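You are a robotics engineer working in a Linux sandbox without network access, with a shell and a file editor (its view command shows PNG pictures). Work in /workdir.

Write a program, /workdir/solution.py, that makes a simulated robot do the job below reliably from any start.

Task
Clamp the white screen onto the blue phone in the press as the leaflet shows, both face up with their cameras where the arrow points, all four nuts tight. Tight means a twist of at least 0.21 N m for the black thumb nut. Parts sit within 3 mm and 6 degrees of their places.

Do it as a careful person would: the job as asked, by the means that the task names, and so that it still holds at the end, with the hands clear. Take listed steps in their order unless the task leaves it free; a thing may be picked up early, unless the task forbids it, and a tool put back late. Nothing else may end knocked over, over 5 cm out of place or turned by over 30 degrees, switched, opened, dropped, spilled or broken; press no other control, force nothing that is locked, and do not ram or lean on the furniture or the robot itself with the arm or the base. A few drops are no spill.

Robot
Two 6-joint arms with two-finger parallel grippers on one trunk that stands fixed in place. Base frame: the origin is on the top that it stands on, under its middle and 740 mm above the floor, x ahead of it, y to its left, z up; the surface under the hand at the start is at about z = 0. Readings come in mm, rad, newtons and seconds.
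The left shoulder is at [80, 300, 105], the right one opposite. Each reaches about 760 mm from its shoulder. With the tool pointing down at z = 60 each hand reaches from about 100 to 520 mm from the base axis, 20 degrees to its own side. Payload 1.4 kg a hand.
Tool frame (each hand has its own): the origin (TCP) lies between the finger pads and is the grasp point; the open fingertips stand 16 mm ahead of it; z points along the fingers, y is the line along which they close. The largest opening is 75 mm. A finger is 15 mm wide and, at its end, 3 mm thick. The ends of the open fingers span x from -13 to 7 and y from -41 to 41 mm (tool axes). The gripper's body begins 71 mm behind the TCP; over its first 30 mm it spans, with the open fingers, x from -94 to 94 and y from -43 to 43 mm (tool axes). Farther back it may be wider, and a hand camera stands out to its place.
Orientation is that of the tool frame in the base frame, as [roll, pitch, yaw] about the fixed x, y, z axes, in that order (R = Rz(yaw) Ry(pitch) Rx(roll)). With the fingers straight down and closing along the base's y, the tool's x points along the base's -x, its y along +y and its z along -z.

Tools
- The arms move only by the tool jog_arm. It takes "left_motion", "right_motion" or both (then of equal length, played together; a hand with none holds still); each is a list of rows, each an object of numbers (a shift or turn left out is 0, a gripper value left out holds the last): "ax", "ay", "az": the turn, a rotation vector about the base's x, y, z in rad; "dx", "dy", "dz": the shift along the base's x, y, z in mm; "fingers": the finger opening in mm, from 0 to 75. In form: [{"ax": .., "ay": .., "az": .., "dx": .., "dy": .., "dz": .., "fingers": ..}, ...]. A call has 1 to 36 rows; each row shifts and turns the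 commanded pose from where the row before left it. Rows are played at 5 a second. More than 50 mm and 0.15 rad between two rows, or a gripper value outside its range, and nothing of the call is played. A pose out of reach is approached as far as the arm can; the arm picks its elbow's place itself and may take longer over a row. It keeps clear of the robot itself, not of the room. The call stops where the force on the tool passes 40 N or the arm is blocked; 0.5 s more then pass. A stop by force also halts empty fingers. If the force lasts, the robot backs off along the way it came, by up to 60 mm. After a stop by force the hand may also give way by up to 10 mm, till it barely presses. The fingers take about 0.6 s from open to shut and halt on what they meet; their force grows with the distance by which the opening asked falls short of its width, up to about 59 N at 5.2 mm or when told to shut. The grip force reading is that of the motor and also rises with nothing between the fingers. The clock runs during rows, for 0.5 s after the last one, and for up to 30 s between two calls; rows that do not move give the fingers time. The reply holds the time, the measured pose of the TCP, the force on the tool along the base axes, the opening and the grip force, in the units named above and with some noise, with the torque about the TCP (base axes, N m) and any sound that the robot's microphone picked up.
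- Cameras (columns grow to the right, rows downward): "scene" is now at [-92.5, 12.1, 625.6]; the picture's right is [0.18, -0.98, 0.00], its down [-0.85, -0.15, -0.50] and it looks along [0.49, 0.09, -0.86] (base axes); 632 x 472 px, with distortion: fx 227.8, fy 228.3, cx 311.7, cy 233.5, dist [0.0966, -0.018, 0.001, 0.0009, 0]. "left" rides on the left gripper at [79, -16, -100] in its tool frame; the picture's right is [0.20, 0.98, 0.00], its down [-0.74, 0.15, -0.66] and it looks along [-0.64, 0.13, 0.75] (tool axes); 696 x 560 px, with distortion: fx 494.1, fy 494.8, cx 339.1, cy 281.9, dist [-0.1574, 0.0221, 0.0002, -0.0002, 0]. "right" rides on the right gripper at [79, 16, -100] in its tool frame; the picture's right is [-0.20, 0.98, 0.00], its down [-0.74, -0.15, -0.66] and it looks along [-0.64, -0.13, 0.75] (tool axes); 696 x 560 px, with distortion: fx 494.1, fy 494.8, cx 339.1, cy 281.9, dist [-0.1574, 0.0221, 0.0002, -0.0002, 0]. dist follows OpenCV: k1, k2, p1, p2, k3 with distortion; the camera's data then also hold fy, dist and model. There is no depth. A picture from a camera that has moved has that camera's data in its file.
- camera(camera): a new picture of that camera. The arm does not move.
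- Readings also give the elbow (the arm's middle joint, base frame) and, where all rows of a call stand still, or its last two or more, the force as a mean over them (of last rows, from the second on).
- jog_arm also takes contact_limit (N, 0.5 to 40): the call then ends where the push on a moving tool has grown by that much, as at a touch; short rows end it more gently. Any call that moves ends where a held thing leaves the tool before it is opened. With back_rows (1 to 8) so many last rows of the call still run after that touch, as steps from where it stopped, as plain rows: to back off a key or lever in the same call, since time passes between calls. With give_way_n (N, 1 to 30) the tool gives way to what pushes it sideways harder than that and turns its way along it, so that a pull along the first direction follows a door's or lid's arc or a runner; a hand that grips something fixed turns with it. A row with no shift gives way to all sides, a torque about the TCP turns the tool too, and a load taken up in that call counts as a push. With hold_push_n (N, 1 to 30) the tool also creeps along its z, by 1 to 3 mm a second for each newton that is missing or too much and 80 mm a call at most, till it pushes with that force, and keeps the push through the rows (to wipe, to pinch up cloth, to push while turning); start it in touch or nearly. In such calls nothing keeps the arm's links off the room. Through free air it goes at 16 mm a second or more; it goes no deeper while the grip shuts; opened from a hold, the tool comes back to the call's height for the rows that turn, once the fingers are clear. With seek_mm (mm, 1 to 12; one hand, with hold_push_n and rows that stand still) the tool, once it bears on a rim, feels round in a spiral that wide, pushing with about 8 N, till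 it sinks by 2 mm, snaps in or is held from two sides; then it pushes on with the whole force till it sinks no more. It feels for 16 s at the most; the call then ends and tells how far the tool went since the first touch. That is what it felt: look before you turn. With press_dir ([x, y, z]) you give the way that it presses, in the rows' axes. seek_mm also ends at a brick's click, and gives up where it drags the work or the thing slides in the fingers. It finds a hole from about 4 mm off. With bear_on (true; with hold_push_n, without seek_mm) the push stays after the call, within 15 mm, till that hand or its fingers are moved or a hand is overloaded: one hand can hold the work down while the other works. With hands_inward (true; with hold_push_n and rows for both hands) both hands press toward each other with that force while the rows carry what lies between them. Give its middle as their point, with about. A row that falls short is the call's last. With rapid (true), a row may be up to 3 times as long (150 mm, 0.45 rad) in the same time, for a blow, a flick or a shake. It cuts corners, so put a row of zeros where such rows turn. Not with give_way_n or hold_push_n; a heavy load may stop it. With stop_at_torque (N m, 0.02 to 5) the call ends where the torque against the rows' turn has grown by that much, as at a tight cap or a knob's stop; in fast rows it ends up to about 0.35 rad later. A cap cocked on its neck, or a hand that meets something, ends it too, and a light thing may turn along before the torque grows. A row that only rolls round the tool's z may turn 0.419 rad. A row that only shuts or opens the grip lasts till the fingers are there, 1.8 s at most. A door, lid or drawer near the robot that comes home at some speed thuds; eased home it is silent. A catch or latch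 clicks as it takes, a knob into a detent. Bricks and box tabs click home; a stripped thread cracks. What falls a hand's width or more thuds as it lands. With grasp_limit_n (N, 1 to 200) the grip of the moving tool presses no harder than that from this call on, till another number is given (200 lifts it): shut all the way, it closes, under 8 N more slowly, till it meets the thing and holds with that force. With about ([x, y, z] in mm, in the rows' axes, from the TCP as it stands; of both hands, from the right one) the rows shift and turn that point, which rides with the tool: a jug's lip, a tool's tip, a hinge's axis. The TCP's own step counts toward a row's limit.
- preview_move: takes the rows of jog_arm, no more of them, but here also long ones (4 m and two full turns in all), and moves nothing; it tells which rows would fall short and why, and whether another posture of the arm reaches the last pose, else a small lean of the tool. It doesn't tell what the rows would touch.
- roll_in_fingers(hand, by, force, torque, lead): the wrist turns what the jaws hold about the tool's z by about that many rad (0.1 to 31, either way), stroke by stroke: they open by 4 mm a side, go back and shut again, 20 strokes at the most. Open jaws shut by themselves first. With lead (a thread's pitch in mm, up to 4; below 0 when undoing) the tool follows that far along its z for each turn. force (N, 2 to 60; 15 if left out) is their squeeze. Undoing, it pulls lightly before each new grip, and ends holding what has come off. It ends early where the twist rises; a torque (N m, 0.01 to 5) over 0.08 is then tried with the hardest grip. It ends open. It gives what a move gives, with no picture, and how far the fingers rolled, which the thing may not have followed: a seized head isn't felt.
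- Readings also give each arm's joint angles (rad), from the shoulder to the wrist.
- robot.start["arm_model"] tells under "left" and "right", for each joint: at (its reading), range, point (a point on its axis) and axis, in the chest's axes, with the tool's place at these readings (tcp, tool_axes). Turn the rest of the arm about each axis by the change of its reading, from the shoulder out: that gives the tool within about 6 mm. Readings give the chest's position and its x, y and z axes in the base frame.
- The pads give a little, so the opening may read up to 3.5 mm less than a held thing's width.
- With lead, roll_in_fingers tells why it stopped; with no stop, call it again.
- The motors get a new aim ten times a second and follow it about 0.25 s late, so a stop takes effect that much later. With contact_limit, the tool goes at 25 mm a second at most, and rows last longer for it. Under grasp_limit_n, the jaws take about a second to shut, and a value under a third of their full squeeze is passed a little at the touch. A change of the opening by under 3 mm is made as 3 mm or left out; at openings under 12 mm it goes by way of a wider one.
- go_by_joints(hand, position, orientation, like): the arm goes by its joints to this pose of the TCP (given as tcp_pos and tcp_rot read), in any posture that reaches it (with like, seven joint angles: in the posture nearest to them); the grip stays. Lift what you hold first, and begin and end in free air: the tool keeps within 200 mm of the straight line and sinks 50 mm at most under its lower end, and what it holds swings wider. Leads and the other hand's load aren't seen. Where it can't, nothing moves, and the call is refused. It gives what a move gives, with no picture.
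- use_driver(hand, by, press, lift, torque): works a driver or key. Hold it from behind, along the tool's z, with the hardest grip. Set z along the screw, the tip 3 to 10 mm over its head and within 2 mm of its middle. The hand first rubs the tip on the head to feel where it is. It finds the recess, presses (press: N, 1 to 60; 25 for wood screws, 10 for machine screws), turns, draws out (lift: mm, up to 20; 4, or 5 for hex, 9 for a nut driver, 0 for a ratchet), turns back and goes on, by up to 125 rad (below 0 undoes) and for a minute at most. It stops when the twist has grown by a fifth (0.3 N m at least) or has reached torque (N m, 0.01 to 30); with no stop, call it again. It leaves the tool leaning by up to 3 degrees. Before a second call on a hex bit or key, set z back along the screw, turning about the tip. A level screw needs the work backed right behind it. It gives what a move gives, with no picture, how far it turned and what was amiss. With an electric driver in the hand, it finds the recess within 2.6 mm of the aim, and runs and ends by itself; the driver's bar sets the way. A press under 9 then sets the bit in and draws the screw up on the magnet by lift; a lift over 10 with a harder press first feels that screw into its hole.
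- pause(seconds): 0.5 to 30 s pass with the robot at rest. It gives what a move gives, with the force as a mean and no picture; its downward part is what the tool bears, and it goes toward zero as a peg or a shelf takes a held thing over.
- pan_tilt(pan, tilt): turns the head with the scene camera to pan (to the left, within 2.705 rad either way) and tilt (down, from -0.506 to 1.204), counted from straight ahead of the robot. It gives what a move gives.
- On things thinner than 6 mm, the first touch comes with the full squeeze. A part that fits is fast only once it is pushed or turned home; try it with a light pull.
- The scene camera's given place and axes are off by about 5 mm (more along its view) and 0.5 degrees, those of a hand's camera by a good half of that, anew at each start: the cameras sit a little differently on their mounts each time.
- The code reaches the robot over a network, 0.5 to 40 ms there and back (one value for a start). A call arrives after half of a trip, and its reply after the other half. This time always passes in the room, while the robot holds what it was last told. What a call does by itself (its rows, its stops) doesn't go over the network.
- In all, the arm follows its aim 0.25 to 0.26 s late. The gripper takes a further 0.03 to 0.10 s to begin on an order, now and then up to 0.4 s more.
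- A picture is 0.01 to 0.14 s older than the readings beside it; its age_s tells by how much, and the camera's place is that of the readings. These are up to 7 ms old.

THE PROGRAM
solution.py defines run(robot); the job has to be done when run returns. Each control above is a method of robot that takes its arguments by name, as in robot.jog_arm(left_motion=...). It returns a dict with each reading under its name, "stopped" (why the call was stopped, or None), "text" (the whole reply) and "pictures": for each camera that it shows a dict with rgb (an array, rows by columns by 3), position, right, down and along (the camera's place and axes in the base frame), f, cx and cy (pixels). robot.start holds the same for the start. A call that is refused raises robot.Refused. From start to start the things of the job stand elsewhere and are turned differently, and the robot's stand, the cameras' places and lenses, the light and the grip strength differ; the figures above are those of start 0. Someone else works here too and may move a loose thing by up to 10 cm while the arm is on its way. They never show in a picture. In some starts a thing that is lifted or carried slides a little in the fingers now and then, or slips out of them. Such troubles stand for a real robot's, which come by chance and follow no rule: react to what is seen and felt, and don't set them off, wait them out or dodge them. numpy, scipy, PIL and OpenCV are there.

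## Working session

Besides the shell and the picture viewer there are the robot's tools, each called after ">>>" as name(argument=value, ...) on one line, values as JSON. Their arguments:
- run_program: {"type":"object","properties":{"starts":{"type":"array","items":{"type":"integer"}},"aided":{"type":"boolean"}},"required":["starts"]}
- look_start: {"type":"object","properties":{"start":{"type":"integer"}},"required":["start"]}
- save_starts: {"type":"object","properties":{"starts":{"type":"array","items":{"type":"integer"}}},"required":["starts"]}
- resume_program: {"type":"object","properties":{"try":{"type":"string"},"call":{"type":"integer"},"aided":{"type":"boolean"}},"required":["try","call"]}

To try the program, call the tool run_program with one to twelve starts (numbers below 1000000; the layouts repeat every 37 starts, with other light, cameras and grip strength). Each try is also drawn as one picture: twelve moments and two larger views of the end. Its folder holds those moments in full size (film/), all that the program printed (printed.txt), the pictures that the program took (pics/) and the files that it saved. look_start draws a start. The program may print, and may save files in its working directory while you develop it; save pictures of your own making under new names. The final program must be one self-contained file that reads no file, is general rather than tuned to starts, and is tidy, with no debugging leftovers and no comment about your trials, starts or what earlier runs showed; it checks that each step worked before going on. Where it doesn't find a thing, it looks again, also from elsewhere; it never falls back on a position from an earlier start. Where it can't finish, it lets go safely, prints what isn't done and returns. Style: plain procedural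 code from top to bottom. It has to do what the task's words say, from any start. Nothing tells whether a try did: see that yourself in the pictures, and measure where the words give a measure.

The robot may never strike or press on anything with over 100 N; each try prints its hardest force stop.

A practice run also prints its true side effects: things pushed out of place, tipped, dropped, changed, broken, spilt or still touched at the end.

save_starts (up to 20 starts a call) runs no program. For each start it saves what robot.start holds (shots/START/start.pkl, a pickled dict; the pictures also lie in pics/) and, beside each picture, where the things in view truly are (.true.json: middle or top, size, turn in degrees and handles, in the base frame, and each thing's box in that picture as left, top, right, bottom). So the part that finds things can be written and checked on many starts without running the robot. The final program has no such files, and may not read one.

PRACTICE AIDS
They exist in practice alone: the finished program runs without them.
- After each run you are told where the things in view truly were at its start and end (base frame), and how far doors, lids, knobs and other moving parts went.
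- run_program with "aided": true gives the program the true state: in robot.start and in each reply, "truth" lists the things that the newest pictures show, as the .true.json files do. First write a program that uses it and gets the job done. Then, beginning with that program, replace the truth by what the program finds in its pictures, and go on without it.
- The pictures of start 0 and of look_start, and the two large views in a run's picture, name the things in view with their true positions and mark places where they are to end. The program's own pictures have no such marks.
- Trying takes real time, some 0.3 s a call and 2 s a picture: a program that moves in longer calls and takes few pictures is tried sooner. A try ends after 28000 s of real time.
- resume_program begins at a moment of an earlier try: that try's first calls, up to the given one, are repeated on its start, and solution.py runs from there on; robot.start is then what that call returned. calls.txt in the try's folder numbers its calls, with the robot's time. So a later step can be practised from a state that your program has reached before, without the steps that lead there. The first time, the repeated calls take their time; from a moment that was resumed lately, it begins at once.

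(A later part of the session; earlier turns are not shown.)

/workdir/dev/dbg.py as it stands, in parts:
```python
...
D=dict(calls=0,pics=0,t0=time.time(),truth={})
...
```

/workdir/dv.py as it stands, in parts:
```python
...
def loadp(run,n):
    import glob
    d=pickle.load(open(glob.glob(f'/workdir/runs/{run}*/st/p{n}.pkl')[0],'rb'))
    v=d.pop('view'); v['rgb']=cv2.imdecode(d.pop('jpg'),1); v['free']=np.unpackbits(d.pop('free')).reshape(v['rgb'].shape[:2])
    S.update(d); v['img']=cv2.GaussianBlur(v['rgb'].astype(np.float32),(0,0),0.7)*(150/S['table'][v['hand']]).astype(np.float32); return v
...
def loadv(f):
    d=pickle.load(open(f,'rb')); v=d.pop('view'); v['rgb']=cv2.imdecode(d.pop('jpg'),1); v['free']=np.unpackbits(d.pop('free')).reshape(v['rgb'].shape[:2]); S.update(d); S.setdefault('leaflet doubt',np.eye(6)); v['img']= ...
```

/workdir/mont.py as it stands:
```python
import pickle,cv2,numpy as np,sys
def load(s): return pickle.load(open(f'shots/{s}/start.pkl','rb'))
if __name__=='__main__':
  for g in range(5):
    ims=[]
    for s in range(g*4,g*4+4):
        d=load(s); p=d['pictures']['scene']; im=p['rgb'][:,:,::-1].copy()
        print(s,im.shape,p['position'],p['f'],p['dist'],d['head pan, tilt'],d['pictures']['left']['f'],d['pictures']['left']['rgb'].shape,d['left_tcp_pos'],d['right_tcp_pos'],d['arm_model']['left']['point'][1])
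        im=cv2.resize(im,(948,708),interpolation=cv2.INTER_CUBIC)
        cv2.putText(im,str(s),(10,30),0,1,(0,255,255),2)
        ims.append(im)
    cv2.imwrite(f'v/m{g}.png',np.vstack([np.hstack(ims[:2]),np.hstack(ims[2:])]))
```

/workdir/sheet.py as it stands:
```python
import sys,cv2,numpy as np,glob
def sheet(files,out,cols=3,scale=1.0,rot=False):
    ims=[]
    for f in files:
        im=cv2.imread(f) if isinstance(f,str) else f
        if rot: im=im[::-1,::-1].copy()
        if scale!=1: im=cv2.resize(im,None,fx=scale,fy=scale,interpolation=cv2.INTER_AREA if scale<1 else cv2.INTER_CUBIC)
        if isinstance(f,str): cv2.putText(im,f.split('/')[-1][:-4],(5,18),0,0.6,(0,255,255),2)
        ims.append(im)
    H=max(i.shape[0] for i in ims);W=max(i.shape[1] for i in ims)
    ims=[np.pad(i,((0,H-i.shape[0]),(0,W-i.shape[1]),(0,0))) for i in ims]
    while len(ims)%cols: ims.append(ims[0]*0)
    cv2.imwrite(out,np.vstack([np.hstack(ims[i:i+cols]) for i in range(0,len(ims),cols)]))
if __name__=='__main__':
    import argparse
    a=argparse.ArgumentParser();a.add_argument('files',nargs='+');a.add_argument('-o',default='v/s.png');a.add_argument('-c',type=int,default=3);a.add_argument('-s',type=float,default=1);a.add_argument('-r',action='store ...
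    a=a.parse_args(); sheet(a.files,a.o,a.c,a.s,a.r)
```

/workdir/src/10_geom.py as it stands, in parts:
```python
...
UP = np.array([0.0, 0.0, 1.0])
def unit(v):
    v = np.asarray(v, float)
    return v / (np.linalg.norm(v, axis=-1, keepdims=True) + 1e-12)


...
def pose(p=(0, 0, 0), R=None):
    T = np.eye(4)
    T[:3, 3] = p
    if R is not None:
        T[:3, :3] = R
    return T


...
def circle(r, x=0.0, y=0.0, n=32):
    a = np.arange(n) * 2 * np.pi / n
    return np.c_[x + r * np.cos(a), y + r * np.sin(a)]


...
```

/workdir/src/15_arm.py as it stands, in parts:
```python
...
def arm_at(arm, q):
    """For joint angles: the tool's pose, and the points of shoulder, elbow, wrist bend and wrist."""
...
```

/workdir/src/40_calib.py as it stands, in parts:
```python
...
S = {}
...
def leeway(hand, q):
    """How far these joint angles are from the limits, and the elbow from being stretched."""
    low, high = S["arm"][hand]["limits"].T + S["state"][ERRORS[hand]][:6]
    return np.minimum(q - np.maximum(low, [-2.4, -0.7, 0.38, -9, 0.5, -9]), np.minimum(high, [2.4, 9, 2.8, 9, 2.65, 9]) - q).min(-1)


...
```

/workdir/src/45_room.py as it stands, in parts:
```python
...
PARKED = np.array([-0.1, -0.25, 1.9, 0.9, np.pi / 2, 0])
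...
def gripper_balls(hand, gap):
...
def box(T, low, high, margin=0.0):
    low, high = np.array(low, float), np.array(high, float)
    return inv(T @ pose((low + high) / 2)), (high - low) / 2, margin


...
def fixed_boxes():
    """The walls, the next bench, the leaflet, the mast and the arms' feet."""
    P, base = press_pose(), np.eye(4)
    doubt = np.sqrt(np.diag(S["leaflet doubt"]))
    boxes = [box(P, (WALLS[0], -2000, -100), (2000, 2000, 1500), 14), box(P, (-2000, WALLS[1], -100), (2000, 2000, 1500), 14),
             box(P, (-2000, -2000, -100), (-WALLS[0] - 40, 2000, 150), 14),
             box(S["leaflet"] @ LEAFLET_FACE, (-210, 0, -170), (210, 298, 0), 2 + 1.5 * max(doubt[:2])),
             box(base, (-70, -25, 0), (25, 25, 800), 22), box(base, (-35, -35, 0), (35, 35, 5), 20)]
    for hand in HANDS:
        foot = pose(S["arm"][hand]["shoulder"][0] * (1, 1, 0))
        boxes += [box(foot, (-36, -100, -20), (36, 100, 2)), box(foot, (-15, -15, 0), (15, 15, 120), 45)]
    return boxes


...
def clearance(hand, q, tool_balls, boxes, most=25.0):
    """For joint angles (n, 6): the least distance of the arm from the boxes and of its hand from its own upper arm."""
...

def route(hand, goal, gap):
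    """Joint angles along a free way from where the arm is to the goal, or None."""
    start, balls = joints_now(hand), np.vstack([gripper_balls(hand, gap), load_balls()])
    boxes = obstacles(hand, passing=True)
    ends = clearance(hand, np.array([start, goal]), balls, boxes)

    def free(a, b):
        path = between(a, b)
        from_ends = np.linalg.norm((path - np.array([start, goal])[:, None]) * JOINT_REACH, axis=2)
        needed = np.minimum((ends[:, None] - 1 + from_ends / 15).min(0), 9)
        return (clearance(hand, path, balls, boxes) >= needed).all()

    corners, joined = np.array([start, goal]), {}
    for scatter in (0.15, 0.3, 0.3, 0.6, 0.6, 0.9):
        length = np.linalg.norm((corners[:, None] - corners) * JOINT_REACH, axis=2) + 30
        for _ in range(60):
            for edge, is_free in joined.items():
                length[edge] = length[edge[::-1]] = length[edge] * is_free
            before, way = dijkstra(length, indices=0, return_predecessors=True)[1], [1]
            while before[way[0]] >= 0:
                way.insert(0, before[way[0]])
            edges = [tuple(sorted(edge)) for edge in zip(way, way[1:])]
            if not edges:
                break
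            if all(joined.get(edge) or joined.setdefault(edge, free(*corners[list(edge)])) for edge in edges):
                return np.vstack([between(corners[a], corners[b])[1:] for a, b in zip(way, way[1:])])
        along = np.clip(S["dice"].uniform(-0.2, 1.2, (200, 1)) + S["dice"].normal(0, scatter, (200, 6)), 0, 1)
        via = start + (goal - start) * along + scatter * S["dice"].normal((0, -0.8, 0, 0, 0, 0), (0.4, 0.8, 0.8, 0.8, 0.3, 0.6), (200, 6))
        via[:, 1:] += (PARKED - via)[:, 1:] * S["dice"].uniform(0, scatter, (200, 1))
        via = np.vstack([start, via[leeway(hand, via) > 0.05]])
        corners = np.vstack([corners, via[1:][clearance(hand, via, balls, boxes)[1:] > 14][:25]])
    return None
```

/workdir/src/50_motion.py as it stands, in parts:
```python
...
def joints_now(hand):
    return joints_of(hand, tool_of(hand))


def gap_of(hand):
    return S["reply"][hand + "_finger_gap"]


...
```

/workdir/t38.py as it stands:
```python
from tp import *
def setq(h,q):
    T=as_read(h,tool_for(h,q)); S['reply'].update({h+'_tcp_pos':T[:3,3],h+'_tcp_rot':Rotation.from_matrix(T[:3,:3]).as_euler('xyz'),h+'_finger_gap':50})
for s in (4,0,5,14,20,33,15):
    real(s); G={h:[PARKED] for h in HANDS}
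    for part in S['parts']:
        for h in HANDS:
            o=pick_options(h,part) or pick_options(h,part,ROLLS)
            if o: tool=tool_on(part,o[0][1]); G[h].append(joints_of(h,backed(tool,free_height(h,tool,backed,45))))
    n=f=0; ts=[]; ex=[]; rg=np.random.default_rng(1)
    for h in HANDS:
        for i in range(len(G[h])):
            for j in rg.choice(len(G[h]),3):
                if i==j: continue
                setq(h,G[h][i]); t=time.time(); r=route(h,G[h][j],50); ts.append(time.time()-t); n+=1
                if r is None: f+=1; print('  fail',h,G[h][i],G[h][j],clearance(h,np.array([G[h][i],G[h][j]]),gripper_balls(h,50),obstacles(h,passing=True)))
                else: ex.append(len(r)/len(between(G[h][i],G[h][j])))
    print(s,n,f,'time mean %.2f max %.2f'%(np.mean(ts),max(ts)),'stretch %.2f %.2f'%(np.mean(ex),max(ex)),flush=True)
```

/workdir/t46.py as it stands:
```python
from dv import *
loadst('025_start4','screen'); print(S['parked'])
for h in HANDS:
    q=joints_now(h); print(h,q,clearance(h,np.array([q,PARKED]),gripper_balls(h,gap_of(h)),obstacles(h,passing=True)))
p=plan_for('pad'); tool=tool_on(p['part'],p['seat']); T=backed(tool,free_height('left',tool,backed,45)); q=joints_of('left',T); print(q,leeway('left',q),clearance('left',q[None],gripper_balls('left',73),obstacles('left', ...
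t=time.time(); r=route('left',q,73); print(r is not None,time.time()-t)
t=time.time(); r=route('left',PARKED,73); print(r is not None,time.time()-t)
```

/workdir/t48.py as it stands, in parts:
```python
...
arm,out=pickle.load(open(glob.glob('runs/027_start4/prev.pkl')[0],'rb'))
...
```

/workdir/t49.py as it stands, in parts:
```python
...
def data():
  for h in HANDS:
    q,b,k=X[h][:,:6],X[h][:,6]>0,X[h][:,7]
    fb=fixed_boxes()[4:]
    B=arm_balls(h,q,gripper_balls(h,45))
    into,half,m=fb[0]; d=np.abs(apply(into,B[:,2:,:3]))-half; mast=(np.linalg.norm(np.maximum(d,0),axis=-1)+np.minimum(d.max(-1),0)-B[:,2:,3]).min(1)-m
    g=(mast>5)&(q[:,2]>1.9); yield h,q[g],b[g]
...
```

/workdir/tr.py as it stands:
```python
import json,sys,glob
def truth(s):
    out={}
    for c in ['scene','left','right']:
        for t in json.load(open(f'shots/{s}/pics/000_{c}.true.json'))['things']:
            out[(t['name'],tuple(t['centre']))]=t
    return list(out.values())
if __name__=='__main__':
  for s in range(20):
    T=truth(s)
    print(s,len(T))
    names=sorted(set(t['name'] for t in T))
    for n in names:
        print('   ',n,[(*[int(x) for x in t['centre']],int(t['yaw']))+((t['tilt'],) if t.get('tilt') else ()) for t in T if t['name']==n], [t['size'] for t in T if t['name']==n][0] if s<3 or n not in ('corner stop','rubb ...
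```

View /workdir/v/s.png

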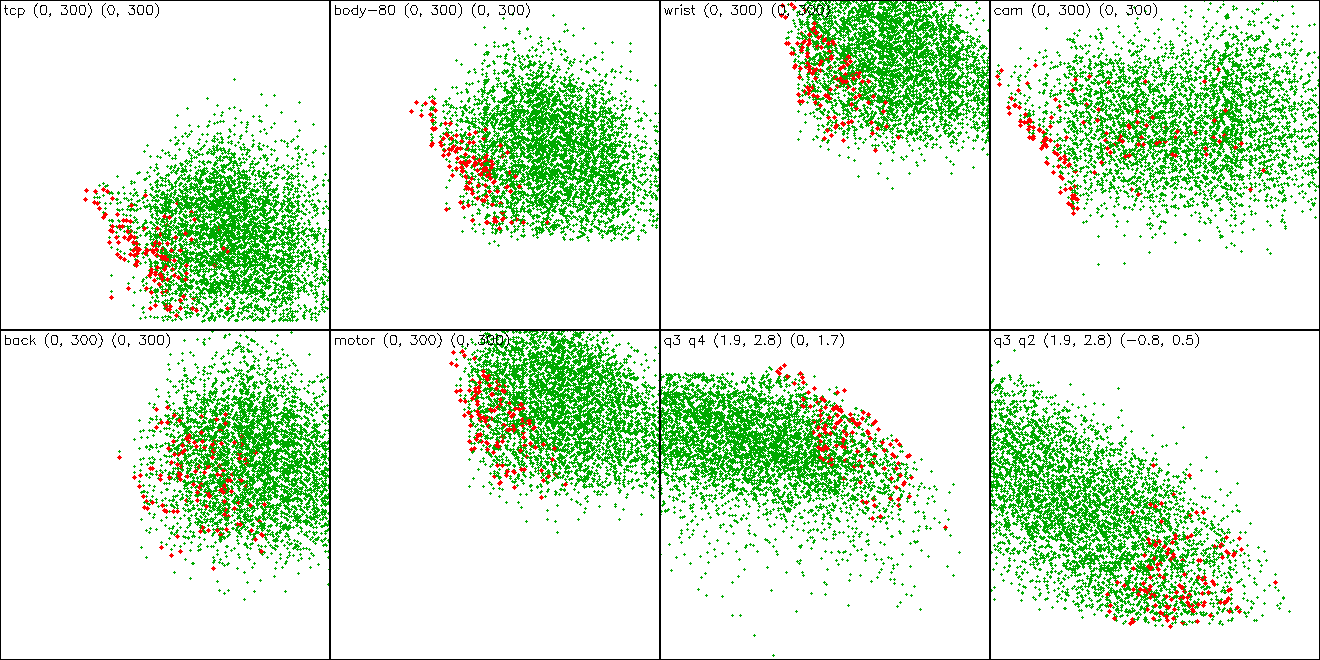

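```bash
cd /workdir && cat > t50.py <<'EOF'
from t49 import *
ims=[np.full((330,330,3),255,np.uint8) for _ in range(8)]
def plot(i,x,y,b,xr,yr,name):
    for c in (0,1):
        for a,d in zip(x[b==c],y[b==c]): cv2.circle(ims[i],(int((a-xr[0])/(xr[1]-xr[0])*330),int(330-(d-yr[0])/(yr[1]-yr[0])*330)),1+c,(0,0,255) if c else (0,170,0),-1)
    cv2.putText(ims[i],'%s'%(name),(3,14),0,0.45,(0,0,0)); cv2.rectangle(ims[i],(0,0),(329,329),(0,0,0))
    for r in (50,100,150): cv2.circle(ims[i],(165,165),int(r*330/400),(200,200,200))
for h,q,b in data():
    T,P=arm_at(arm[h],q); s=1 if h=='left' else -1
    Y=np.einsum('nji,nj->ni',T[:,:3,:3],P[:,0]-T[:,:3,3]); Y[:,1]*=s
    for i,(a,c) in enumerate([(-200,-125),(-125,-105),(-105,-85),(-85,-65),(-65,-45),(-45,-25),(-25,-5),(-5,60)]):
        g=(Y[:,2]>a)&(Y[:,2]<=c); plot(i,Y[g,0],Y[g,1],b[g],(-200,200),(-200,200),'z %d..%d'%(a,c))
cv2.imwrite('v/s.png',np.vstack([np.hstack(ims[:4]),np.hstack(ims[4:])]))
EOF
python t50.py
```

```text
(no output)
```

View /workdir/v/s.png

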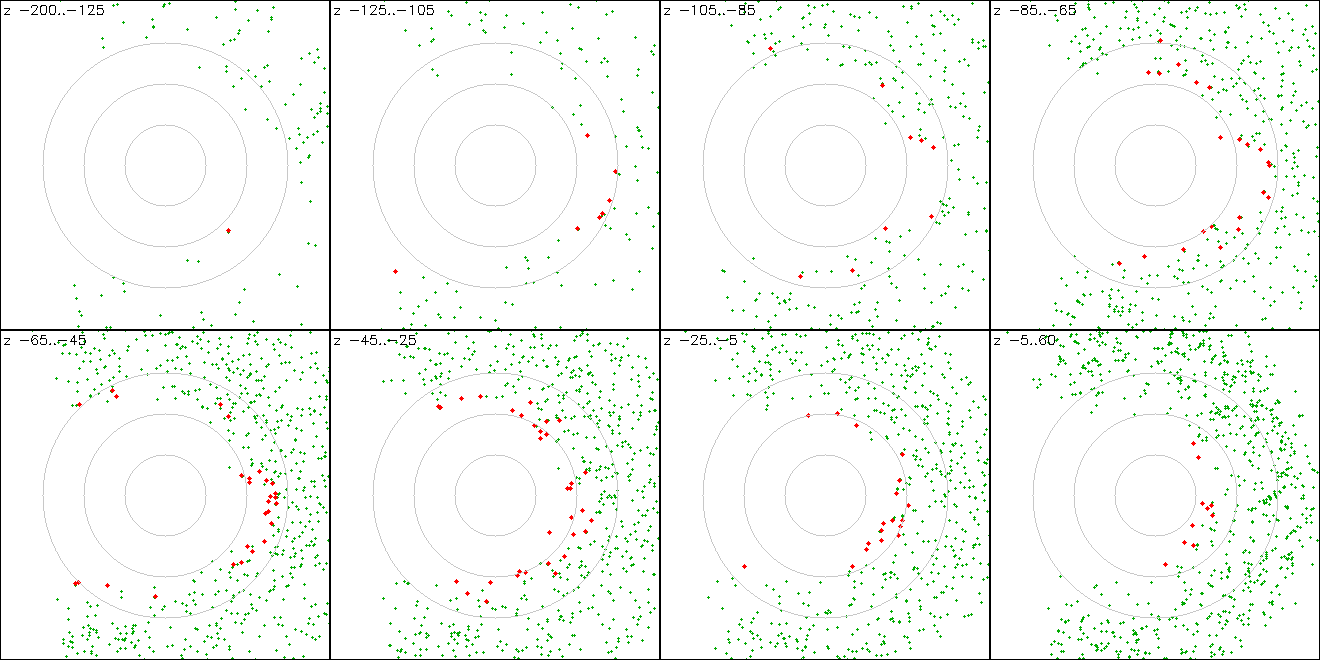

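```bash
cd /workdir && cat > t51.py <<'EOF'
from t49 import *
from scipy.optimize import differential_evolution as de
Bs=[];bs=[];Ts=[]
for h,q,b in data():
    T,P=arm_at(arm[h],q); foot=arm[h]['shoulder'][0]*(1,1,0); s=1 if h=='left' else -1
    g=np.linalg.norm(T[:,:3,3]-P[:,0],axis=1)<215; q,b,T,P=q[g],b[g],T[g],P[g]
    out=unit((P[:,0]-foot)*(1,1,0)); R=np.stack([out,s*np.cross(UP,out),np.tile(UP,(len(out),1))],1)
    B=gripper_balls(h,75); Y=B[:,:3]@np.swapaxes(T[:,:3,:3],1,2)+T[:,None,:3,3]-foot
    Bs.append(Y@np.swapaxes(R,1,2)); bs.append(b)
Y=np.vstack(Bs); b=np.concatenate(bs); r=B[:,3]; print(Y.shape,b.sum(),arm['left']['shoulder'])
keep=r>7; Y=Y[:,keep]; r=r[keep]; BB=gripper_balls('left',75)[keep]
def dist(p):
    c=p[:3]; half=np.abs(p[3:6]); d=np.abs(Y-c)-half
    return (np.linalg.norm(np.maximum(d,0),axis=-1)+np.minimum(d.max(-1),0)-r)-p[6]
def loss(p):
    d=dist(p).min(1); return np.log1p((d[b]/3)**2).sum()+np.log1p((np.minimum(d[~b],0)/3)**2).sum()
res=de(loss,[(-30,40),(-30,30),(40,140),(0,60),(0,60),(0,80),(0,70)],seed=0,maxiter=60,popsize=12,tol=1e-3)
print(res.x,res.fun); D=dist(res.x); d=D.min(1); print(np.percentile(d[b],[0,5,25,50,75,90,95,100]),np.percentile(d[~b],[0,0.2,1,3]))
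for i in np.flatnonzero(b&(d>6)): print(d[i].round(),BB[D[i].argmin()].round(),Y[i,D[i].argmin()].round())
print('free');
for i in np.flatnonzero(~b&(d<-8))[:20]: print(d[i].round(),BB[D[i].argmin()].round(),Y[i,D[i].argmin()].round())
EOF
python t51.py
```

```text
(3203, 67, 3) 128 (array([ 60., 300., 105.]), np.float64(20.003971177458194))
[-2.82  3.51 94.01 26.43  0.   30.43 33.65] 296.0498649199749
[-13.46  -5.73  -0.48   6.03  15.59  30.61  36.77  45.33] [-11.72  -4.44  -0.18   5.97]
30.0 [ -1. -44. -25.   8.] [ 75. -40. 152.]
6.0 [ -8.  52. -60.  17.] [ 78.  21. 131.]
33.0 [ -8.  52. -60.  17.] [104.  28. 103.]
41.0 [ -8.  52. -60.  17.] [116.   3. 121.]
10.0 [ -8.  52. -60.  17.] [ 80.  25. 132.]
15.0 [ -8.  52. -60.  17.] [ 87.  21. 132.]
35.0 [-81. -52. -60.  17.] [109.  12.  64.]
13.0 [ -1. -44. -25.   8.] [ 72.  -9. 149.]
14.0 [  87.  -18. -109.   24.] [  8.  48. 180.]
22.0 [  87.  -18. -109.   24.] [ 66.  69. 143.]
36.0 [  87.  -18. -109.   24.] [ 56.  63. 189.]
10.0 [ -4. -48. -42.  13.] [ 76. -17. 136.]
24.0 [ -8.  52. -60.  17.] [ 98.  -9. 113.]
21.0 [ -8. -52. -60.  17.] [ 94.  20. 126.]
10.0 [  87.  -18. -109.   24.] [ 36.  -9. 190.]
14.0 [  87.  -18. -109.   24.] [ 18.   2. 197.]
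32.0 [ -8. -52. -60.  17.] [107.   1.  79.]
11.0 [-57. -52. -60.  17.] [85. 12. 84.]
13.0 [  87.  -18. -109.   24.] [ 22. -25. 189.]
23.0 [ -8.  52. -60.  17.] [ 96.  19. 131.]
24.0 [ -8.  52. -60.  17.] [99. -2. 97.]
10.0 [ -8.  52. -60.  17.] [ 78. -24.  97.]
19.0 [ -8.  52. -60.  17.] [ 90.  26. 131.]
12.0 [-57.  52. -60.  17.] [ 83.  18. 136.]
38.0 [  87.  -18. -109.   24.] [ 50. -32. 209.]
45.0 [ -8.  52. -60.  17.] [110. -38.  82.]
6.0 [ -1. -44. -25.   8.] [ 60. -23. 142.]
35.0 [ -1. -44. -25.   8.] [ 88. -38. 135.]
21.0 [-57.  52. -60.  17.] [ 95.  -2. 107.]
23.0 [ -4. -48. -42.  13.] [ 90. -15. 137.]
7.0 [  87.  -18. -109.   24.] [ 25.  26. 185.]
7.0 [  87.  -18. -109.   24.] [ 18. -36. 176.]
30.0 [-32. -52. -60.  17.] [101.  29.  76.]
7.0 [ -1.  44. -25.   8.] [ 66.  23. 140.]
23.0 [  87.  -18. -109.   24.] [ 32.  46. 193.]
8.0 [  87.  -18. -109.   24.] [ 32.  59. 157.]
8.0 [  87.  -18. -109.   24.] [ 26.  11. 190.]
15.0 [-32.  52. -60.  17.] [ 90.  -0. 131.]
18.0 [  87.  -18. -109.   24.] [ 24. -22. 196.]
16.0 [  87.  -18. -109.   24.] [ 46.  52. 175.]
6.0 [  87.  -18. -109.   24.] [ 39.  66. 110.]
12.0 [  87.  -18. -109.   24.] [  4.  31. 188.]
31.0 [ -1. -44. -25.   8.] [ 84. -35. 139.]
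9.0 [ -1.  44. -25.   8.] [ 64.  16. 153.]
12.0 [-32. -52. -60.  17.] [ 87.   6. 127.]
11.0 [ -1. -44. -25.   8.] [ 76.  -2. 121.]
20.0 [  87.  -18. -109.   24.] [ 26.  -3. 202.]
13.0 [-57.  52. -60.  17.] [ 88.   2. 107.]
29.0 [  87.  -18. -109.   24.] [  6.  18. 210.]
40.0 [ -8.  52. -60.  17.] [115.   9. 105.]
12.0 [ -8. -52. -60.  17.] [ 87.   2. 101.]
15.0 [  87.  -18. -109.   24.] [ 16.  32. 192.]
41.0 [ -8. -52. -60.  17.] [115.  -4. 111.]
8.0 [-81.  52. -60.  17.] [ 82.   1. 110.]
26.0 [ -8. -52. -60.  17.] [100.  -8. 124.]
16.0 [ -8.  52. -60.  17.] [ 81.  38. 113.]
20.0 [  87.  -18. -109.   24.] [ 16.  -6. 202.]
10.0 [ -8. -52. -60.  17.] [ 78. -24.  98.]
24.0 [  87.  -18. -109.   24.] [ 15. -16. 204.]
10.0 [  87.  -18. -109.   24.] [ 16.  36. 184.]
42.0 [ -8. -52. -60.  17.] [112. -26.  75.]
11.0 [  87.  -18. -109.   24.] [ 49.  24. 185.]
9.0 [-81. -52. -60.  17.] [ 77. -23. 111.]
37.0 [-57. -52. -60.  17.] [112.   5.  75.]
free
-10.0 [  87.  -18. -109.   24.] [ 63.  17. 148.]
-12.0 [  87.  -18. -109.   24.] [ 63.  17. 143.]
-9.0 [  87.  -18. -109.   24.] [ 51.  39. 144.]
-9.0 [  87.  -18. -109.   24.] [ 61.  14. 154.]
```

```bash
cd /workdir && cat > t51.py <<'EOF'
from t49 import *
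from scipy.optimize import least_squares
Ms=[];bs=[];Qs=[]
for h,q,b in data():
    T,P=arm_at(arm[h],q); foot=arm[h]['shoulder'][0]*(1,1,0); s=1 if h=='left' else -1
    g=np.linalg.norm(T[:,:3,3]-P[:,0],axis=1)<215; q,b,T,P=q[g],b[g],T[g],P[g]
    out=unit((P[:,0]-foot)*(1,1,0)); R=np.stack([out,s*np.cross(UP,out),np.tile(UP,(len(out),1))],1)
    M=T.copy(); M[:,:3,3]-=foot; M[:,:3]=R@M[:,:3]; M[:,:3,1]*=s; Ms.append(M); bs.append(b); Qs.append(q)
M=np.vstack(Ms); b=np.concatenate(bs); Q=np.vstack(Qs)
def dist(p):
    c=p[4:].reshape(-1,4); Y=c[:,:3]@np.swapaxes(M[:,:3,:3],1,2)+M[:,None,:3,3]
    d=Y-np.r_[p[:2],0]; d[...,2]-=np.clip(d[...,2],p[2],p[3]); return np.linalg.norm(d,axis=-1)-c[:,3]
def res(p):
    d=dist(p).min(1); return np.where(b,d,np.minimum(d,0))
rg=np.random.default_rng(0)
for K in (2,3,4):
  best=None
  for t in range(25):
    p=np.r_[10,0,60,110,np.c_[rg.uniform(-60,90,K),rg.uniform(-50,50,K),rg.uniform(-150,-40,K),rg.uniform(80,120,K)].ravel()]
    r=least_squares(res,p,loss='soft_l1',f_scale=2,max_nfev=60)
    if best is None or r.cost<best.cost: best=r
  d=dist(best.x).min(1); print(K,round(best.cost),best.x[:4],best.x[4:].reshape(-1,4).round().tolist(),np.percentile(d[b],[0,5,25,50,75,90,95,100]),np.percentile(d[~b],[0,0.2,1,3]))
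EOF
python t51.py
```

```text
2 0 [   149.38 -11202.26     60.27    268.3 ] [[-53.0, -201.0, -251.0, 1.0], [-44.0, -0.0, -166.0, 11202.0]] [-0.07 -0.05  0.01  0.04  0.07  0.09  0.12  0.24] [-0.07 -0.07 -0.05 -0.02]
3 1102 [144.22   0.4   55.26 250.56] [[-27.0, -0.0, -164.0, 9.0], [-89.0, 4.0, -163.0, 40.0], [5.0, -7.0, -118.0, 9.0]] [-9.96 -3.08 -0.72  2.94  6.45 11.6  13.91 35.81] [-7.14 -4.97 -1.63 -0.19]
4 90 [ 154.01 -263.85   60.    291.62] [[-52.0, -79.0, -189.0, 183.0], [19.0, 11.0, -72.0, 79.0], [-54.0, -96.0, -126.0, 161.0], [-44.0, -0.0, -166.0, 264.0]] [-0.42 -0.29 -0.08  0.24  0.93  2.53  2.98  7.14] [-0.42 -0.34 -0.29 -0.23]
```

```bash
cd /workdir && python - <<'EOF'
s=open('t51.py').read()
s=s.replace("r=least_squares(res,p,loss='soft_l1',f_scale=2,max_nfev=60)","r=least_squares(res,p,loss='soft_l1',f_scale=2,max_nfev=60,bounds=(np.r_[-10,-10,0,80,[-100,-70,-200,40]*K],np.r_[25,10,100,140,[100,70,0,160]*K]))")
s+='''
  print(np.bincount(dist(best.x)[b].argmin(1)))
'''
open('t51.py','w').write(s)
EOF
python t51.py
```

```text
2 1546 [ -1.59  10.    39.14 103.11] [[-29.0, 2.0, -72.0, 141.0], [95.0, -15.0, -93.0, 71.0]] [-11.37  -6.28  -1.94   1.43   8.15  15.51  24.03  40.48] [-9.   -4.52 -1.1   3.33]
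[72 56]
3 1425 [  1.82  10.    57.86 104.28] [[94.0, -14.0, -94.0, 69.0], [-27.0, 2.0, -71.0, 136.0], [-100.0, -3.0, -89.0, 130.0]] [-11.    -6.5   -1.35   1.16   7.6   16.56  23.54  34.06] [-8.62 -4.25 -1.26  2.88]
[54 69  5]
4 1362 [  4.5   10.    46.55 101.73] [[95.0, -12.0, -119.0, 69.0], [30.0, 70.0, -70.0, 57.0], [-31.0, 1.0, -65.0, 134.0], [92.0, -14.0, -83.0, 64.0]] [-10.96  -5.98  -1.48   1.29   6.11  14.76  23.05  40.34] [-9.9  -4.93 -0.63  2.69]
[11 11 60 46]
```

```bash
cd /workdir && cat > t52.py <<'EOF'
from t49 import *
ims=[np.full((400,400,3),255,np.uint8) for _ in range(4)]
def plot(i,x,y,b,xr,yr,name,col=None):
    for c in (0,1):
        for a,d in zip(x[b==c],y[b==c]): cv2.circle(ims[i],(int((a-xr[0])/(xr[1]-xr[0])*400),int(400-(d-yr[0])/(yr[1]-yr[0])*400)),1+2*c,(0,0,255) if c else (0,170,0),-1)
    cv2.putText(ims[i],'%s'%(name),(3,14),0,0.45,(0,0,0)); cv2.rectangle(ims[i],(0,0),(399,399),(0,0,0))
for h,q,b in data():
    T,P=arm_at(arm[h],q); foot=arm[h]['shoulder'][0]*(1,1,0); s=1 if h=='left' else -1
    at=lambda p: (T[:,:3,:3]@np.array(p,float)+T[:,:3,3]-foot)*(1,s,1)
    cam=at((95,-15*s,-93)); cam[:,2]-=np.clip(cam[:,2],40,103); g=np.linalg.norm(cam,axis=1)>95
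    Y=at((-29,0,-72))[g]; bb=b[g]; d=np.linalg.norm(Y-np.clip(Y,(0,0,40),(0,0,103)),axis=1)
    plot(0,Y[:,0],Y[:,1],bb,(-250,250),(-250,250),'xy')
    plot(1,q[g,0],d,bb,(-2.5,2.5),(100,220),'d vs q1'); plot(2,q[g,5],d,bb,(-2.2,2.2),(100,220),'d vs q6'); plot(3,q[g,1],d,bb,(-.8,.3),(100,220),'d vs q2')
cv2.imwrite('v/s.png',np.hstack(ims))
EOF
python t52.py
```

```text
(no output)
```

View /workdir/v/s.png

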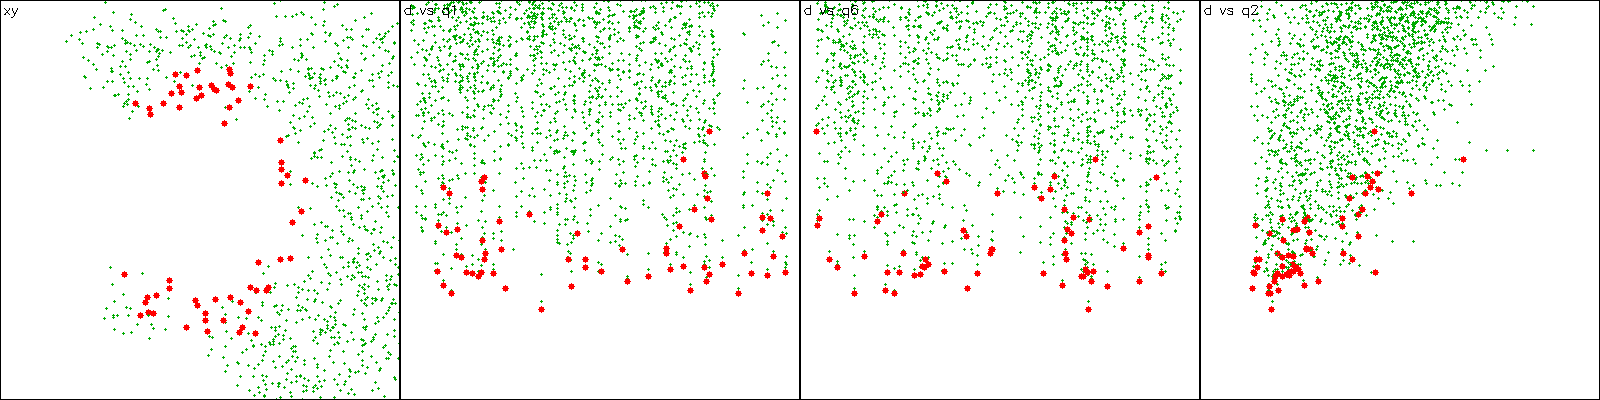

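```bash
cd /workdir && cat > t53.py <<'EOF'
from t49 import *
from scipy.optimize import least_squares
Ys=[];bs=[];Ms=[]
for h,q,b in data():
    T,P=arm_at(arm[h],q); foot=arm[h]['shoulder'][0]*(1,1,0); s=1 if h=='left' else -1
    g=np.linalg.norm(T[:,:3,3]-P[:,0],axis=1)<235; q,b,T,P=q[g],b[g],T[g],P[g]
    B=gripper_balls(h,75); Ys.append(B[:,:3]@np.swapaxes(T[:,:3,:3],1,2)+T[:,None,:3,3]-foot); bs.append(b)
    M=T.copy(); M[:,:3,3]-=foot; M[:,:3,1]*=s; Ms.append(M)
Y=np.vstack(Ys); b=np.concatenate(bs); r=B[:,3]; M=np.vstack(Ms)
def bx(Y,r,hx,hy,top,m):
    d=np.abs(Y)-(hx,hy,top); return np.linalg.norm(np.maximum(d,0),axis=-1)+np.minimum(d.max(-1),0)-r-m
def dist(p):
    c=p[8:].reshape(-1,4); Z=np.concatenate([Y,c[:,:3]@np.swapaxes(M[:,:3,:3],1,2)+M[:,None,:3,3]],1); R=np.r_[r,c[:,3]]
    return np.stack([bx(Z,R,*p[:4]),bx(Z,R,*p[4:8])],1)
def res(p):
    d=dist(p).min((1,2)); return np.where(b,d,np.minimum(d,0))
rg=np.random.default_rng(0)
for K in (0,1,2):
  best=None
  for t in range(6):
    p=np.r_[10,10,110,35,20,70,rg.uniform(20,70),rg.uniform(10,40),np.c_[rg.uniform(-60,60,K),rg.uniform(-10,10,K),rg.uniform(-90,-40,K),rg.uniform(40,80,K)].ravel()]
    s=least_squares(res,p,loss='soft_l1',f_scale=2,max_nfev=40,bounds=(np.r_[[0]*8,[-100,-70,-200,0]*K],np.r_[[150]*8,[100,70,0,120]*K]))
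    if best is None or s.cost<best.cost: best=s
  d=dist(best.x).min((1,2)); print(K,round(best.cost),best.x.round().tolist(),np.percentile(d[b],[0,5,25,50,75,90,95,100]),np.percentile(d[~b],[0,0.2,1,3]),flush=True)
EOF
python t53.py
```

```text
0 1259 [0.0, 0.0, 115.0, 53.0, 14.0, 89.0, 33.0, 26.0] [-13.65  -7.44  -2.29   1.52   6.11  11.66  14.66  31.5 ] [-11.23  -5.97  -0.01   5.5 ]
1 924 [5.0, 0.0, 119.0, 47.0, 11.0, 88.0, 29.0, 29.0, -16.0, -1.0, -88.0, 78.0] [-11.81  -6.54  -1.63   1.48   3.54   9.38  12.22  15.94] [-16.59  -5.79  -0.35   4.46]
2 866 [8.0, 2.0, 120.0, 44.0, 13.0, 91.0, 33.0, 24.0, 30.0, -5.0, -58.0, 30.0, -20.0, -1.0, -90.0, 80.0] [-11.38  -5.33  -1.97   1.59   3.93   9.44  12.34  17.37] [-15.75  -5.78  -0.49   4.71]
```

```bash
cd /workdir && cat tp.py tplan.py; ls shots | wc -l; grep -E "PLAN|STOP|TAKE|APPR" runs/025_start14/log.txt | head -12 | cut -c1-150;  grep -E "PLAN pad|STOP|APPR" runs/025_start20/log.txt | head -12 | cut -c1-150; nproc
```

```text
from dv import *
from tr import truth
from tplan import NAME
def runof(s): return {0:'017',3:'017',4:'017',12:'017',6:'016'}.get(s,'018')+'_start%d/'%s
def real(s,name='ready'):
    S.clear(); S.update(pickle.load(open('/workdir/runs/%sst/%s.pkl'%(runof(s),name),'rb'))); S['parked']=dict(left=True,right=True); S['dice']=np.random.default_rng(0)
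def sim(s):
    real(s); out=[]
    for k in KINDS:
        o=[]
        for n in range(9):
            if not loose(k): break
            p=plan_for(k)
            if p is None: o.append('FAIL%s'%[q['T'][:2,3].round().tolist() for q in loose(k)]); [q.update(placed=True,slot=9) for q in loose(k)]; break
            if p['tool'] is tool_beside:
                o.append('%ss%.0f%s'%(p['hand'][0],p['cost'],p['seat'][[0,1,3]].tolist())); T=shove_of(p['part'])@p['part']['T']; p['part']['T']=flat(*T[:2,3],9.7,yaw_of(T)); continue
            o.append('%s%s%.0f'%(p['hand'][0],'~' if p['slot'] is None else '',p['cost'])+('/%.1f'%p['seat'][3] if abs(p['seat'][3])>0.3 else '')+('r%.1f'%p['seat'][4] if abs(p['seat'][4])>0.01 else ''))
            p['part'].update(T=p['goal'],placed=p['slot'] is not None,slot=p['slot'])
        out.append(k[:3]+':'+','.join(o))
    return ' '.join(out)
ALL=[0,3,4,5,7,9,11,12,14,15,19,20,25,27,32,33]
if __name__=='__main__':
    for s in list(map(int,sys.argv[1:])) or ALL:
        t=time.time(); print(s,sim(s),'%.0fs'%(time.time()-t),flush=True)
from dv import *
from tr import truth
import mont
P=pickle.load(open('press.pkl','rb')); LF=pickle.load(open('leaf.pkl','rb'))
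NAME={'corner stop':'stop','blue phone body':'phone','white screen':'screen','yellow foam pad':'pad','red press plate':'plate','rubber spring':'spring','black thumb nut':'nut'}
def world(s,sign=1):
    st=mont.load(s); S.clear(); S.update(arm={h:arm_of(st,h) for h in HANDS},parts=[],held=None,parked=dict(left=True,right=True),reply={},stands=[])
    S["home"]={h:toolpose(st,h) for h in HANDS}; begin_filter(P[s]); S['leaflet']=flat(*LF[s][:2,3],0,yaw_of(LF[s]))
    for h in HANDS:
        T=tool_at(S['arm'][h],np.array([-0.1,-0.25,1.9,0.9,np.pi/2,0])); S['reply'].update({h+'_tcp_pos':T[:3,3],h+'_tcp_rot':Rotation.from_matrix(T[:3,:3]).as_euler('xyz'),h+'_finger_gap':75})
    for t in truth(s):
        if t['name'] not in NAME: continue
        k=NAME[t['name']]; K=KINDS[k]; R=turn([0,0,np.radians(t['yaw'])]); a=np.radians(t['tilt'])
        if t['tilt']: R=R@turn([0,a,0] if t['tilt']<8 else [sign*a,0,0])
        T=pose(t['centre'],R)@pose(-(K['low']+K['high'])/2-(0,0,14*(k=='plate')))
        if not t['tilt'] and T[2,3]<2: T[2,3]=0
        if any(np.linalg.norm(p['T'][:3,3]-T[:3,3])<5 for p in S['parts']): continue
        S['parts'].append(dict(kind=k,T=T,placed=False))
        if k in('phone','screen'): S['stands'].append(flat(*T[:2,3],0,yaw_of(P[s])))
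def sim(s,sign=1):
    world(s,sign); out=[]
    for k in KINDS:
        o=[]
        for n in range(9):
            if not loose(k): break
            p=plan_for(k)
            if p is None: o.append('FAIL%s'%[q['T'][:2,3].round().tolist() for q in loose(k)]); [S['parts'].remove(q) if 0 else q.update(placed=True,slot=9) for q in loose(k)]; break
            o.append('%s%s%.0f'%(p['hand'][0],'~' if p['slot'] is None else '',p['cost'])+('/%.1f'%p['seat'][3] if abs(p['seat'][3])>0.3 else ''))
            p['part'].update(T=p['goal'],placed=p['slot'] is not None,slot=p['slot'])
        out.append(k[:3]+':'+','.join(o))
    return ' '.join(out)
if __name__=='__main__':
    for s in map(int,sys.argv[1:]):
        t=time.time(); print(s,sim(s,1 if s%2 else -1),'%.0fs'%(time.time()-t),flush=True)
40
[55 p26] PLAN stop right slot 2 cost 1.3 seat [-2.0, -6.5, 0.0, 0.0, 0.0] gap 45 at (135.1 75.9 -2.3 y-25.8 t0.2)
[64 p29] TAKE True gap 28.1 grip 26.2
[77 p32] PLAN stop right slot 3 cost 1.7 seat [-6.5, -2.0, -1.57, 0.0, 0.0] gap 45 at (182.6 -42.7 -2.0 y161.9 t0.1)
[87 p35] TAKE True gap 28.1 grip 28.9
[99 p38] PLAN stop right slot 0 cost 1.9 seat [-2.0, -6.5, 3.14, 0.0, 0.0] gap 45 at (287.6 -202.9 -2.0 y107.0 t0.1)
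[108 p41] TAKE True gap 28.1 grip 29.2
[118 p44] PLAN stop left slot None cost 4.8 seat [-6.5, -2.0, 1.57, 0.13, 0.1] gap 45 at (11.9 183.4 -1.1 y-125.4 t0.1)
[122 p45]   STOP jog_arm None ["left hand out of reach, approached as far as the arm can: row 2 (row 2: the arm would meet the robot's body; short by 
[124 p46]   STOP jog_arm None ["left hand out of reach, approached as far as the arm can: row 1 (row 1: the arm would meet the robot's body; short by 
[125 p46]   STOP jog_arm None ["left hand out of reach, approached as far as the arm can: row 1 (row 1: the arm would meet the robot's body; short by 
[126 p46]   STOP jog_arm None ["left hand out of reach, approached as far as the arm can: row 1 (row 1: the arm would meet the robot's body; short by 
[127 p46] APPROACH FAILED
[183 p55] PLAN pad left slot 0 cost 3.6 seat [0.0, 0.0, 3.14, 0.39, 0.0] gap 73 at (111.9 159.0 -0.8 y52.1 t0.2)
[187 p56]   STOP jog_arm None ["left hand out of reach, approached as far as the arm can: row 1 (row 1: the arm would meet the robot's body; short by 
[189 p57]   STOP jog_arm None ["left hand out of reach, approached as far as the arm can: row 1 (row 1: the arm would meet the robot's body; short by 
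[190 p57]   STOP jog_arm None ["left hand out of reach, approached as far as the arm can: row 1 (row 1: the arm would meet the robot's body; short by 
[191 p57]   STOP jog_arm None ["left hand out of reach, approached as far as the arm can: row 1 (row 1: the arm would meet the robot's body; short by 
[192 p57] APPROACH FAILED
[192 p57] PLAN pad left slot 0 cost 5.5 seat [-14.0, 0.0, 3.14, 0.39, 0.0] gap 73 at (113.1 158.1 -1.7 y51.8 t0.3)
[195 p58]   STOP jog_arm None ["left hand out of reach, approached as far as the arm can: row 1 (row 1: the arm would meet the robot's body; short by 
[197 p59]   STOP jog_arm None ["left hand out of reach, approached as far as the arm can: row 1 (row 1: the arm would meet the robot's body; short by 
[198 p59]   STOP jog_arm None ["left hand out of reach, approached as far as the arm can: row 1 (row 1: the arm would meet the robot's body; short by 
[199 p59]   STOP jog_arm None ["left hand out of reach, approached as far as the arm can: row 1 (row 1: the arm would meet the robot's body; short by 
[200 p59] APPROACH FAILED
2
```

```bash
cd /workdir && cat > t54.py <<'EOF'
from dv import *
for run,n in (('025_start14',46),('025_start14',48),('025_start20',57),('025_start20',59)):
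    v=loadp(run+'/',n) if 0 else loadv(f'runs/{run}/st/p{n}.pkl'); h=v['hand']; g=gap_of(h); S['state'][:24]=0; q=joints_now(h)[None]
    foot=pose(S["arm"][h]["shoulder"][0]*(1,1,0))
    A=[box(foot,(-14,-89,0),(14,89,33),26)]; B=[box(foot,(0,0,0),(0,0,115),53)]
    print(run,n,g,q[0],[ (clearance(h,q,gripper_balls(h,gg),b,99)).round() for b in (A,B,[]) for gg in (g,75)])
EOF
python t54.py
```

```text
025_start14 46 44.8 [ 1.88 -0.5   2.39  1.29  1.73  1.3 ] [array([7.]), array([4.]), array([26.]), array([12.]), array([49.]), array([38.])]
025_start14 48 44.8 [ 2.26 -0.4   2.37  1.35  1.57 -1.47] [array([5.]), array([4.]), array([29.]), array([16.]), array([46.]), array([35.])]
025_start20 57 75.0 [ 1.01 -0.61  2.49  1.09  1.18 -1.24] [array([2.]), array([2.]), array([23.]), array([23.]), array([64.]), array([64.])]
025_start20 59 75.0 [ 1.12 -0.56  2.54  0.97  1.19 -1.12] [array([7.]), array([7.]), array([35.]), array([35.]), array([79.]), array([79.])]
```

```bash
cd /workdir && python - <<'EOF'
s=open('src/45_room.py').read()
s=s.replace("""        boxes += [box(foot, (-36, -100, -20), (36, 100, 2)), box(foot, (-15, -15, 0), (15, 15, 120), 45)]
""","""        boxes += [box(foot, (-36, -100, -20), (36, 100, 2)), box(foot, (-14, -89, 0), (14, 89, 33), 32),
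                  box(foot, (-8, -8, 0), (8, 8, 115), 52)]
""")
s=s.replace("""        along = np.clip(S["dice"].uniform(-0.2, 1.2, (200, 1)) + S["dice"].normal(0, scatter, (200, 6)), 0, 1)
        via = start + (goal - start) * along + scatter * S["dice"].normal((0, -0.8, 0, 0, 0, 0), (0.4, 0.8, 0.8, 0.8, 0.3, 0.6), (200, 6))
        via[:, 1:] += (PARKED - via)[:, 1:] * S["dice"].uniform(0, scatter, (200, 1))
        via = np.vstack([start, via[leeway(hand, via) > 0.05]])
        corners = np.vstack([corners, via[1:][clearance(hand, via, balls, boxes)[1:] > 14][:25]])
    return None
""","""        for via in detours(start, goal, scatter):
            via = np.vstack([start, via[leeway(hand, via) > 0.04]])
            corners = np.vstack([corners, via[1:][clearance(hand, via, balls, boxes)[1:] > 12][:12]])
    return None
""")
s=s.replace('''def route(hand, goal, gap):''','''def detours(start, goal, scatter):
    """Random postures: about the direct way, round each of its ends, and swung about the foot from its ends."""
    dice, wobble = S["dice"], np.array([0.4, 0.8, 0.8, 0.8, 0.3, 0.6]) * scatter
    along = np.clip(dice.uniform(-0.2, 1.2, (200, 1)) + dice.normal(0, scatter, (200, 6)), 0, 1)
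    direct = start + (goal - start) * along + dice.normal((0, -0.8 * scatter, 0, 0, 0, 0), wobble, (200, 6))
    direct[:, 1:] += (PARKED - direct)[:, 1:] * dice.uniform(0, scatter, (200, 1))
    near = np.array([start, goal])[dice.integers(2, size=400)] + dice.normal(0, wobble / 2, (400, 6))
    near[200:, 0] = start[0] + (goal - start)[0] * along[:, 0]
    return direct, near[:200], near[200:]


def route(hand, goal, gap):''')
s=s.replace("for scatter in (0.15, 0.3, 0.3, 0.6, 0.6, 0.9):","for scatter in (0.15, 0.3, 0.3, 0.6, 0.6, 0.9, 0.4, 0.9, 0.2):")
s=s.replace("for _ in range(60):\n            for edge","for _ in range(100):\n            for edge")
open('src/45_room.py','w').write(s)
EOF
python t46.py; timeout 500 python t38.py
```

```text
{'left': False, 'right': True}
left [0.96 0.7  1.01 1.06 1.61 0.18] [8.39 6.56]
right [-0.11 -0.25  1.9   0.91  1.57  0.  ] [25. 25.]
  fail left [ 0.67  0.68  1.1   1.25  1.53 -0.14] [ 2.11 -0.45  2.27  1.24  1.94  1.14] [25.   12.35]
  fail left [0.9  0.98 0.65 0.87 1.79 0.31] [ 2.11 -0.45  2.27  1.24  1.94  1.14] [ 9.49 12.35]
  fail left [ 2.11 -0.45  2.27  1.24  1.94  1.14] [ 0.67  0.68  1.1   1.25  1.53 -0.14] [12.35 25.  ]
  fail left [ 2.11 -0.45  2.27  1.24  1.94  1.14] [0.62 0.14 1.87 1.15 1.56 0.52] [12.35 25.  ]
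4 77 4 time mean 0.37 max 5.98 stretch 1.00 1.22
0 73 0 time mean 0.09 max 1.06 stretch 0.99 1.28
5 77 0 time mean 0.12 max 2.22 stretch 1.00 1.23
  fail left [ 0.68  0.74  1.01  1.28  1.54 -0.1 ] [2.26 0.17 2.07 1.42 1.78 0.18] [25.  11.2]
  fail left [ 0.6   0.92  0.82  0.84  1.3  -0.36] [2.26 0.17 2.07 1.42 1.78 0.18] [25.  11.2]
  fail left [2.26 0.17 2.07 1.42 1.78 0.18] [ 0.73  0.26  1.75  1.15  1.55 -0.11] [11.2 25. ]
  fail left [2.26 0.17 2.07 1.42 1.78 0.18] [ 0.6   0.92  0.82  0.84  1.3  -0.36] [11.2 25. ]
  fail left [2.26 0.17 2.07 1.42 1.78 0.18] [ 1.15  0.65  1.28  0.59  1.56 -0.15] [11.2  17.69]
  fail right [1.27 0.38 1.61 1.15 1.56 1.71] [ 1.27  0.09  1.98  1.08  1.56 -1.56] [24.87 24.82]
14 64 6 time mean 0.58 max 6.36 stretch 1.02 1.48
20 82 0 time mean 0.13 max 1.18 stretch 1.04 1.55
  fail right [ 0.18  0.9   0.87  0.84  1.01 -0.7 ] [ 0.82  0.98  0.72  0.85  1.05 -0.59] [17.43 25.  ]
  fail right [ 0.82  0.98  0.72  0.85  1.05 -0.59] [ 0.18  0.9   0.87  0.84  1.01 -0.7 ] [25.   17.43]
33 76 2 time mean 0.17 max 3.95 stretch 1.00 1.48
15 79 0 time mean 0.06 max 0.30 stretch 1.01 1.71Traceback (most recent call last):
  File "/workdir/t46.py", line 5, in <module>
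    p=plan_for('pad'); tool=tool_on(p['part'],p['seat']); T=backed(tool,free_height('left',tool,backed,45)); q=joints_of('left',T); print(q,leeway('left',q),clearance('left',q[None],gripper_balls('left',73),obstacles('left',passing=True)))
                                    ~^^^^^^^^
TypeError: 'NoneType' object is not subscriptable
```

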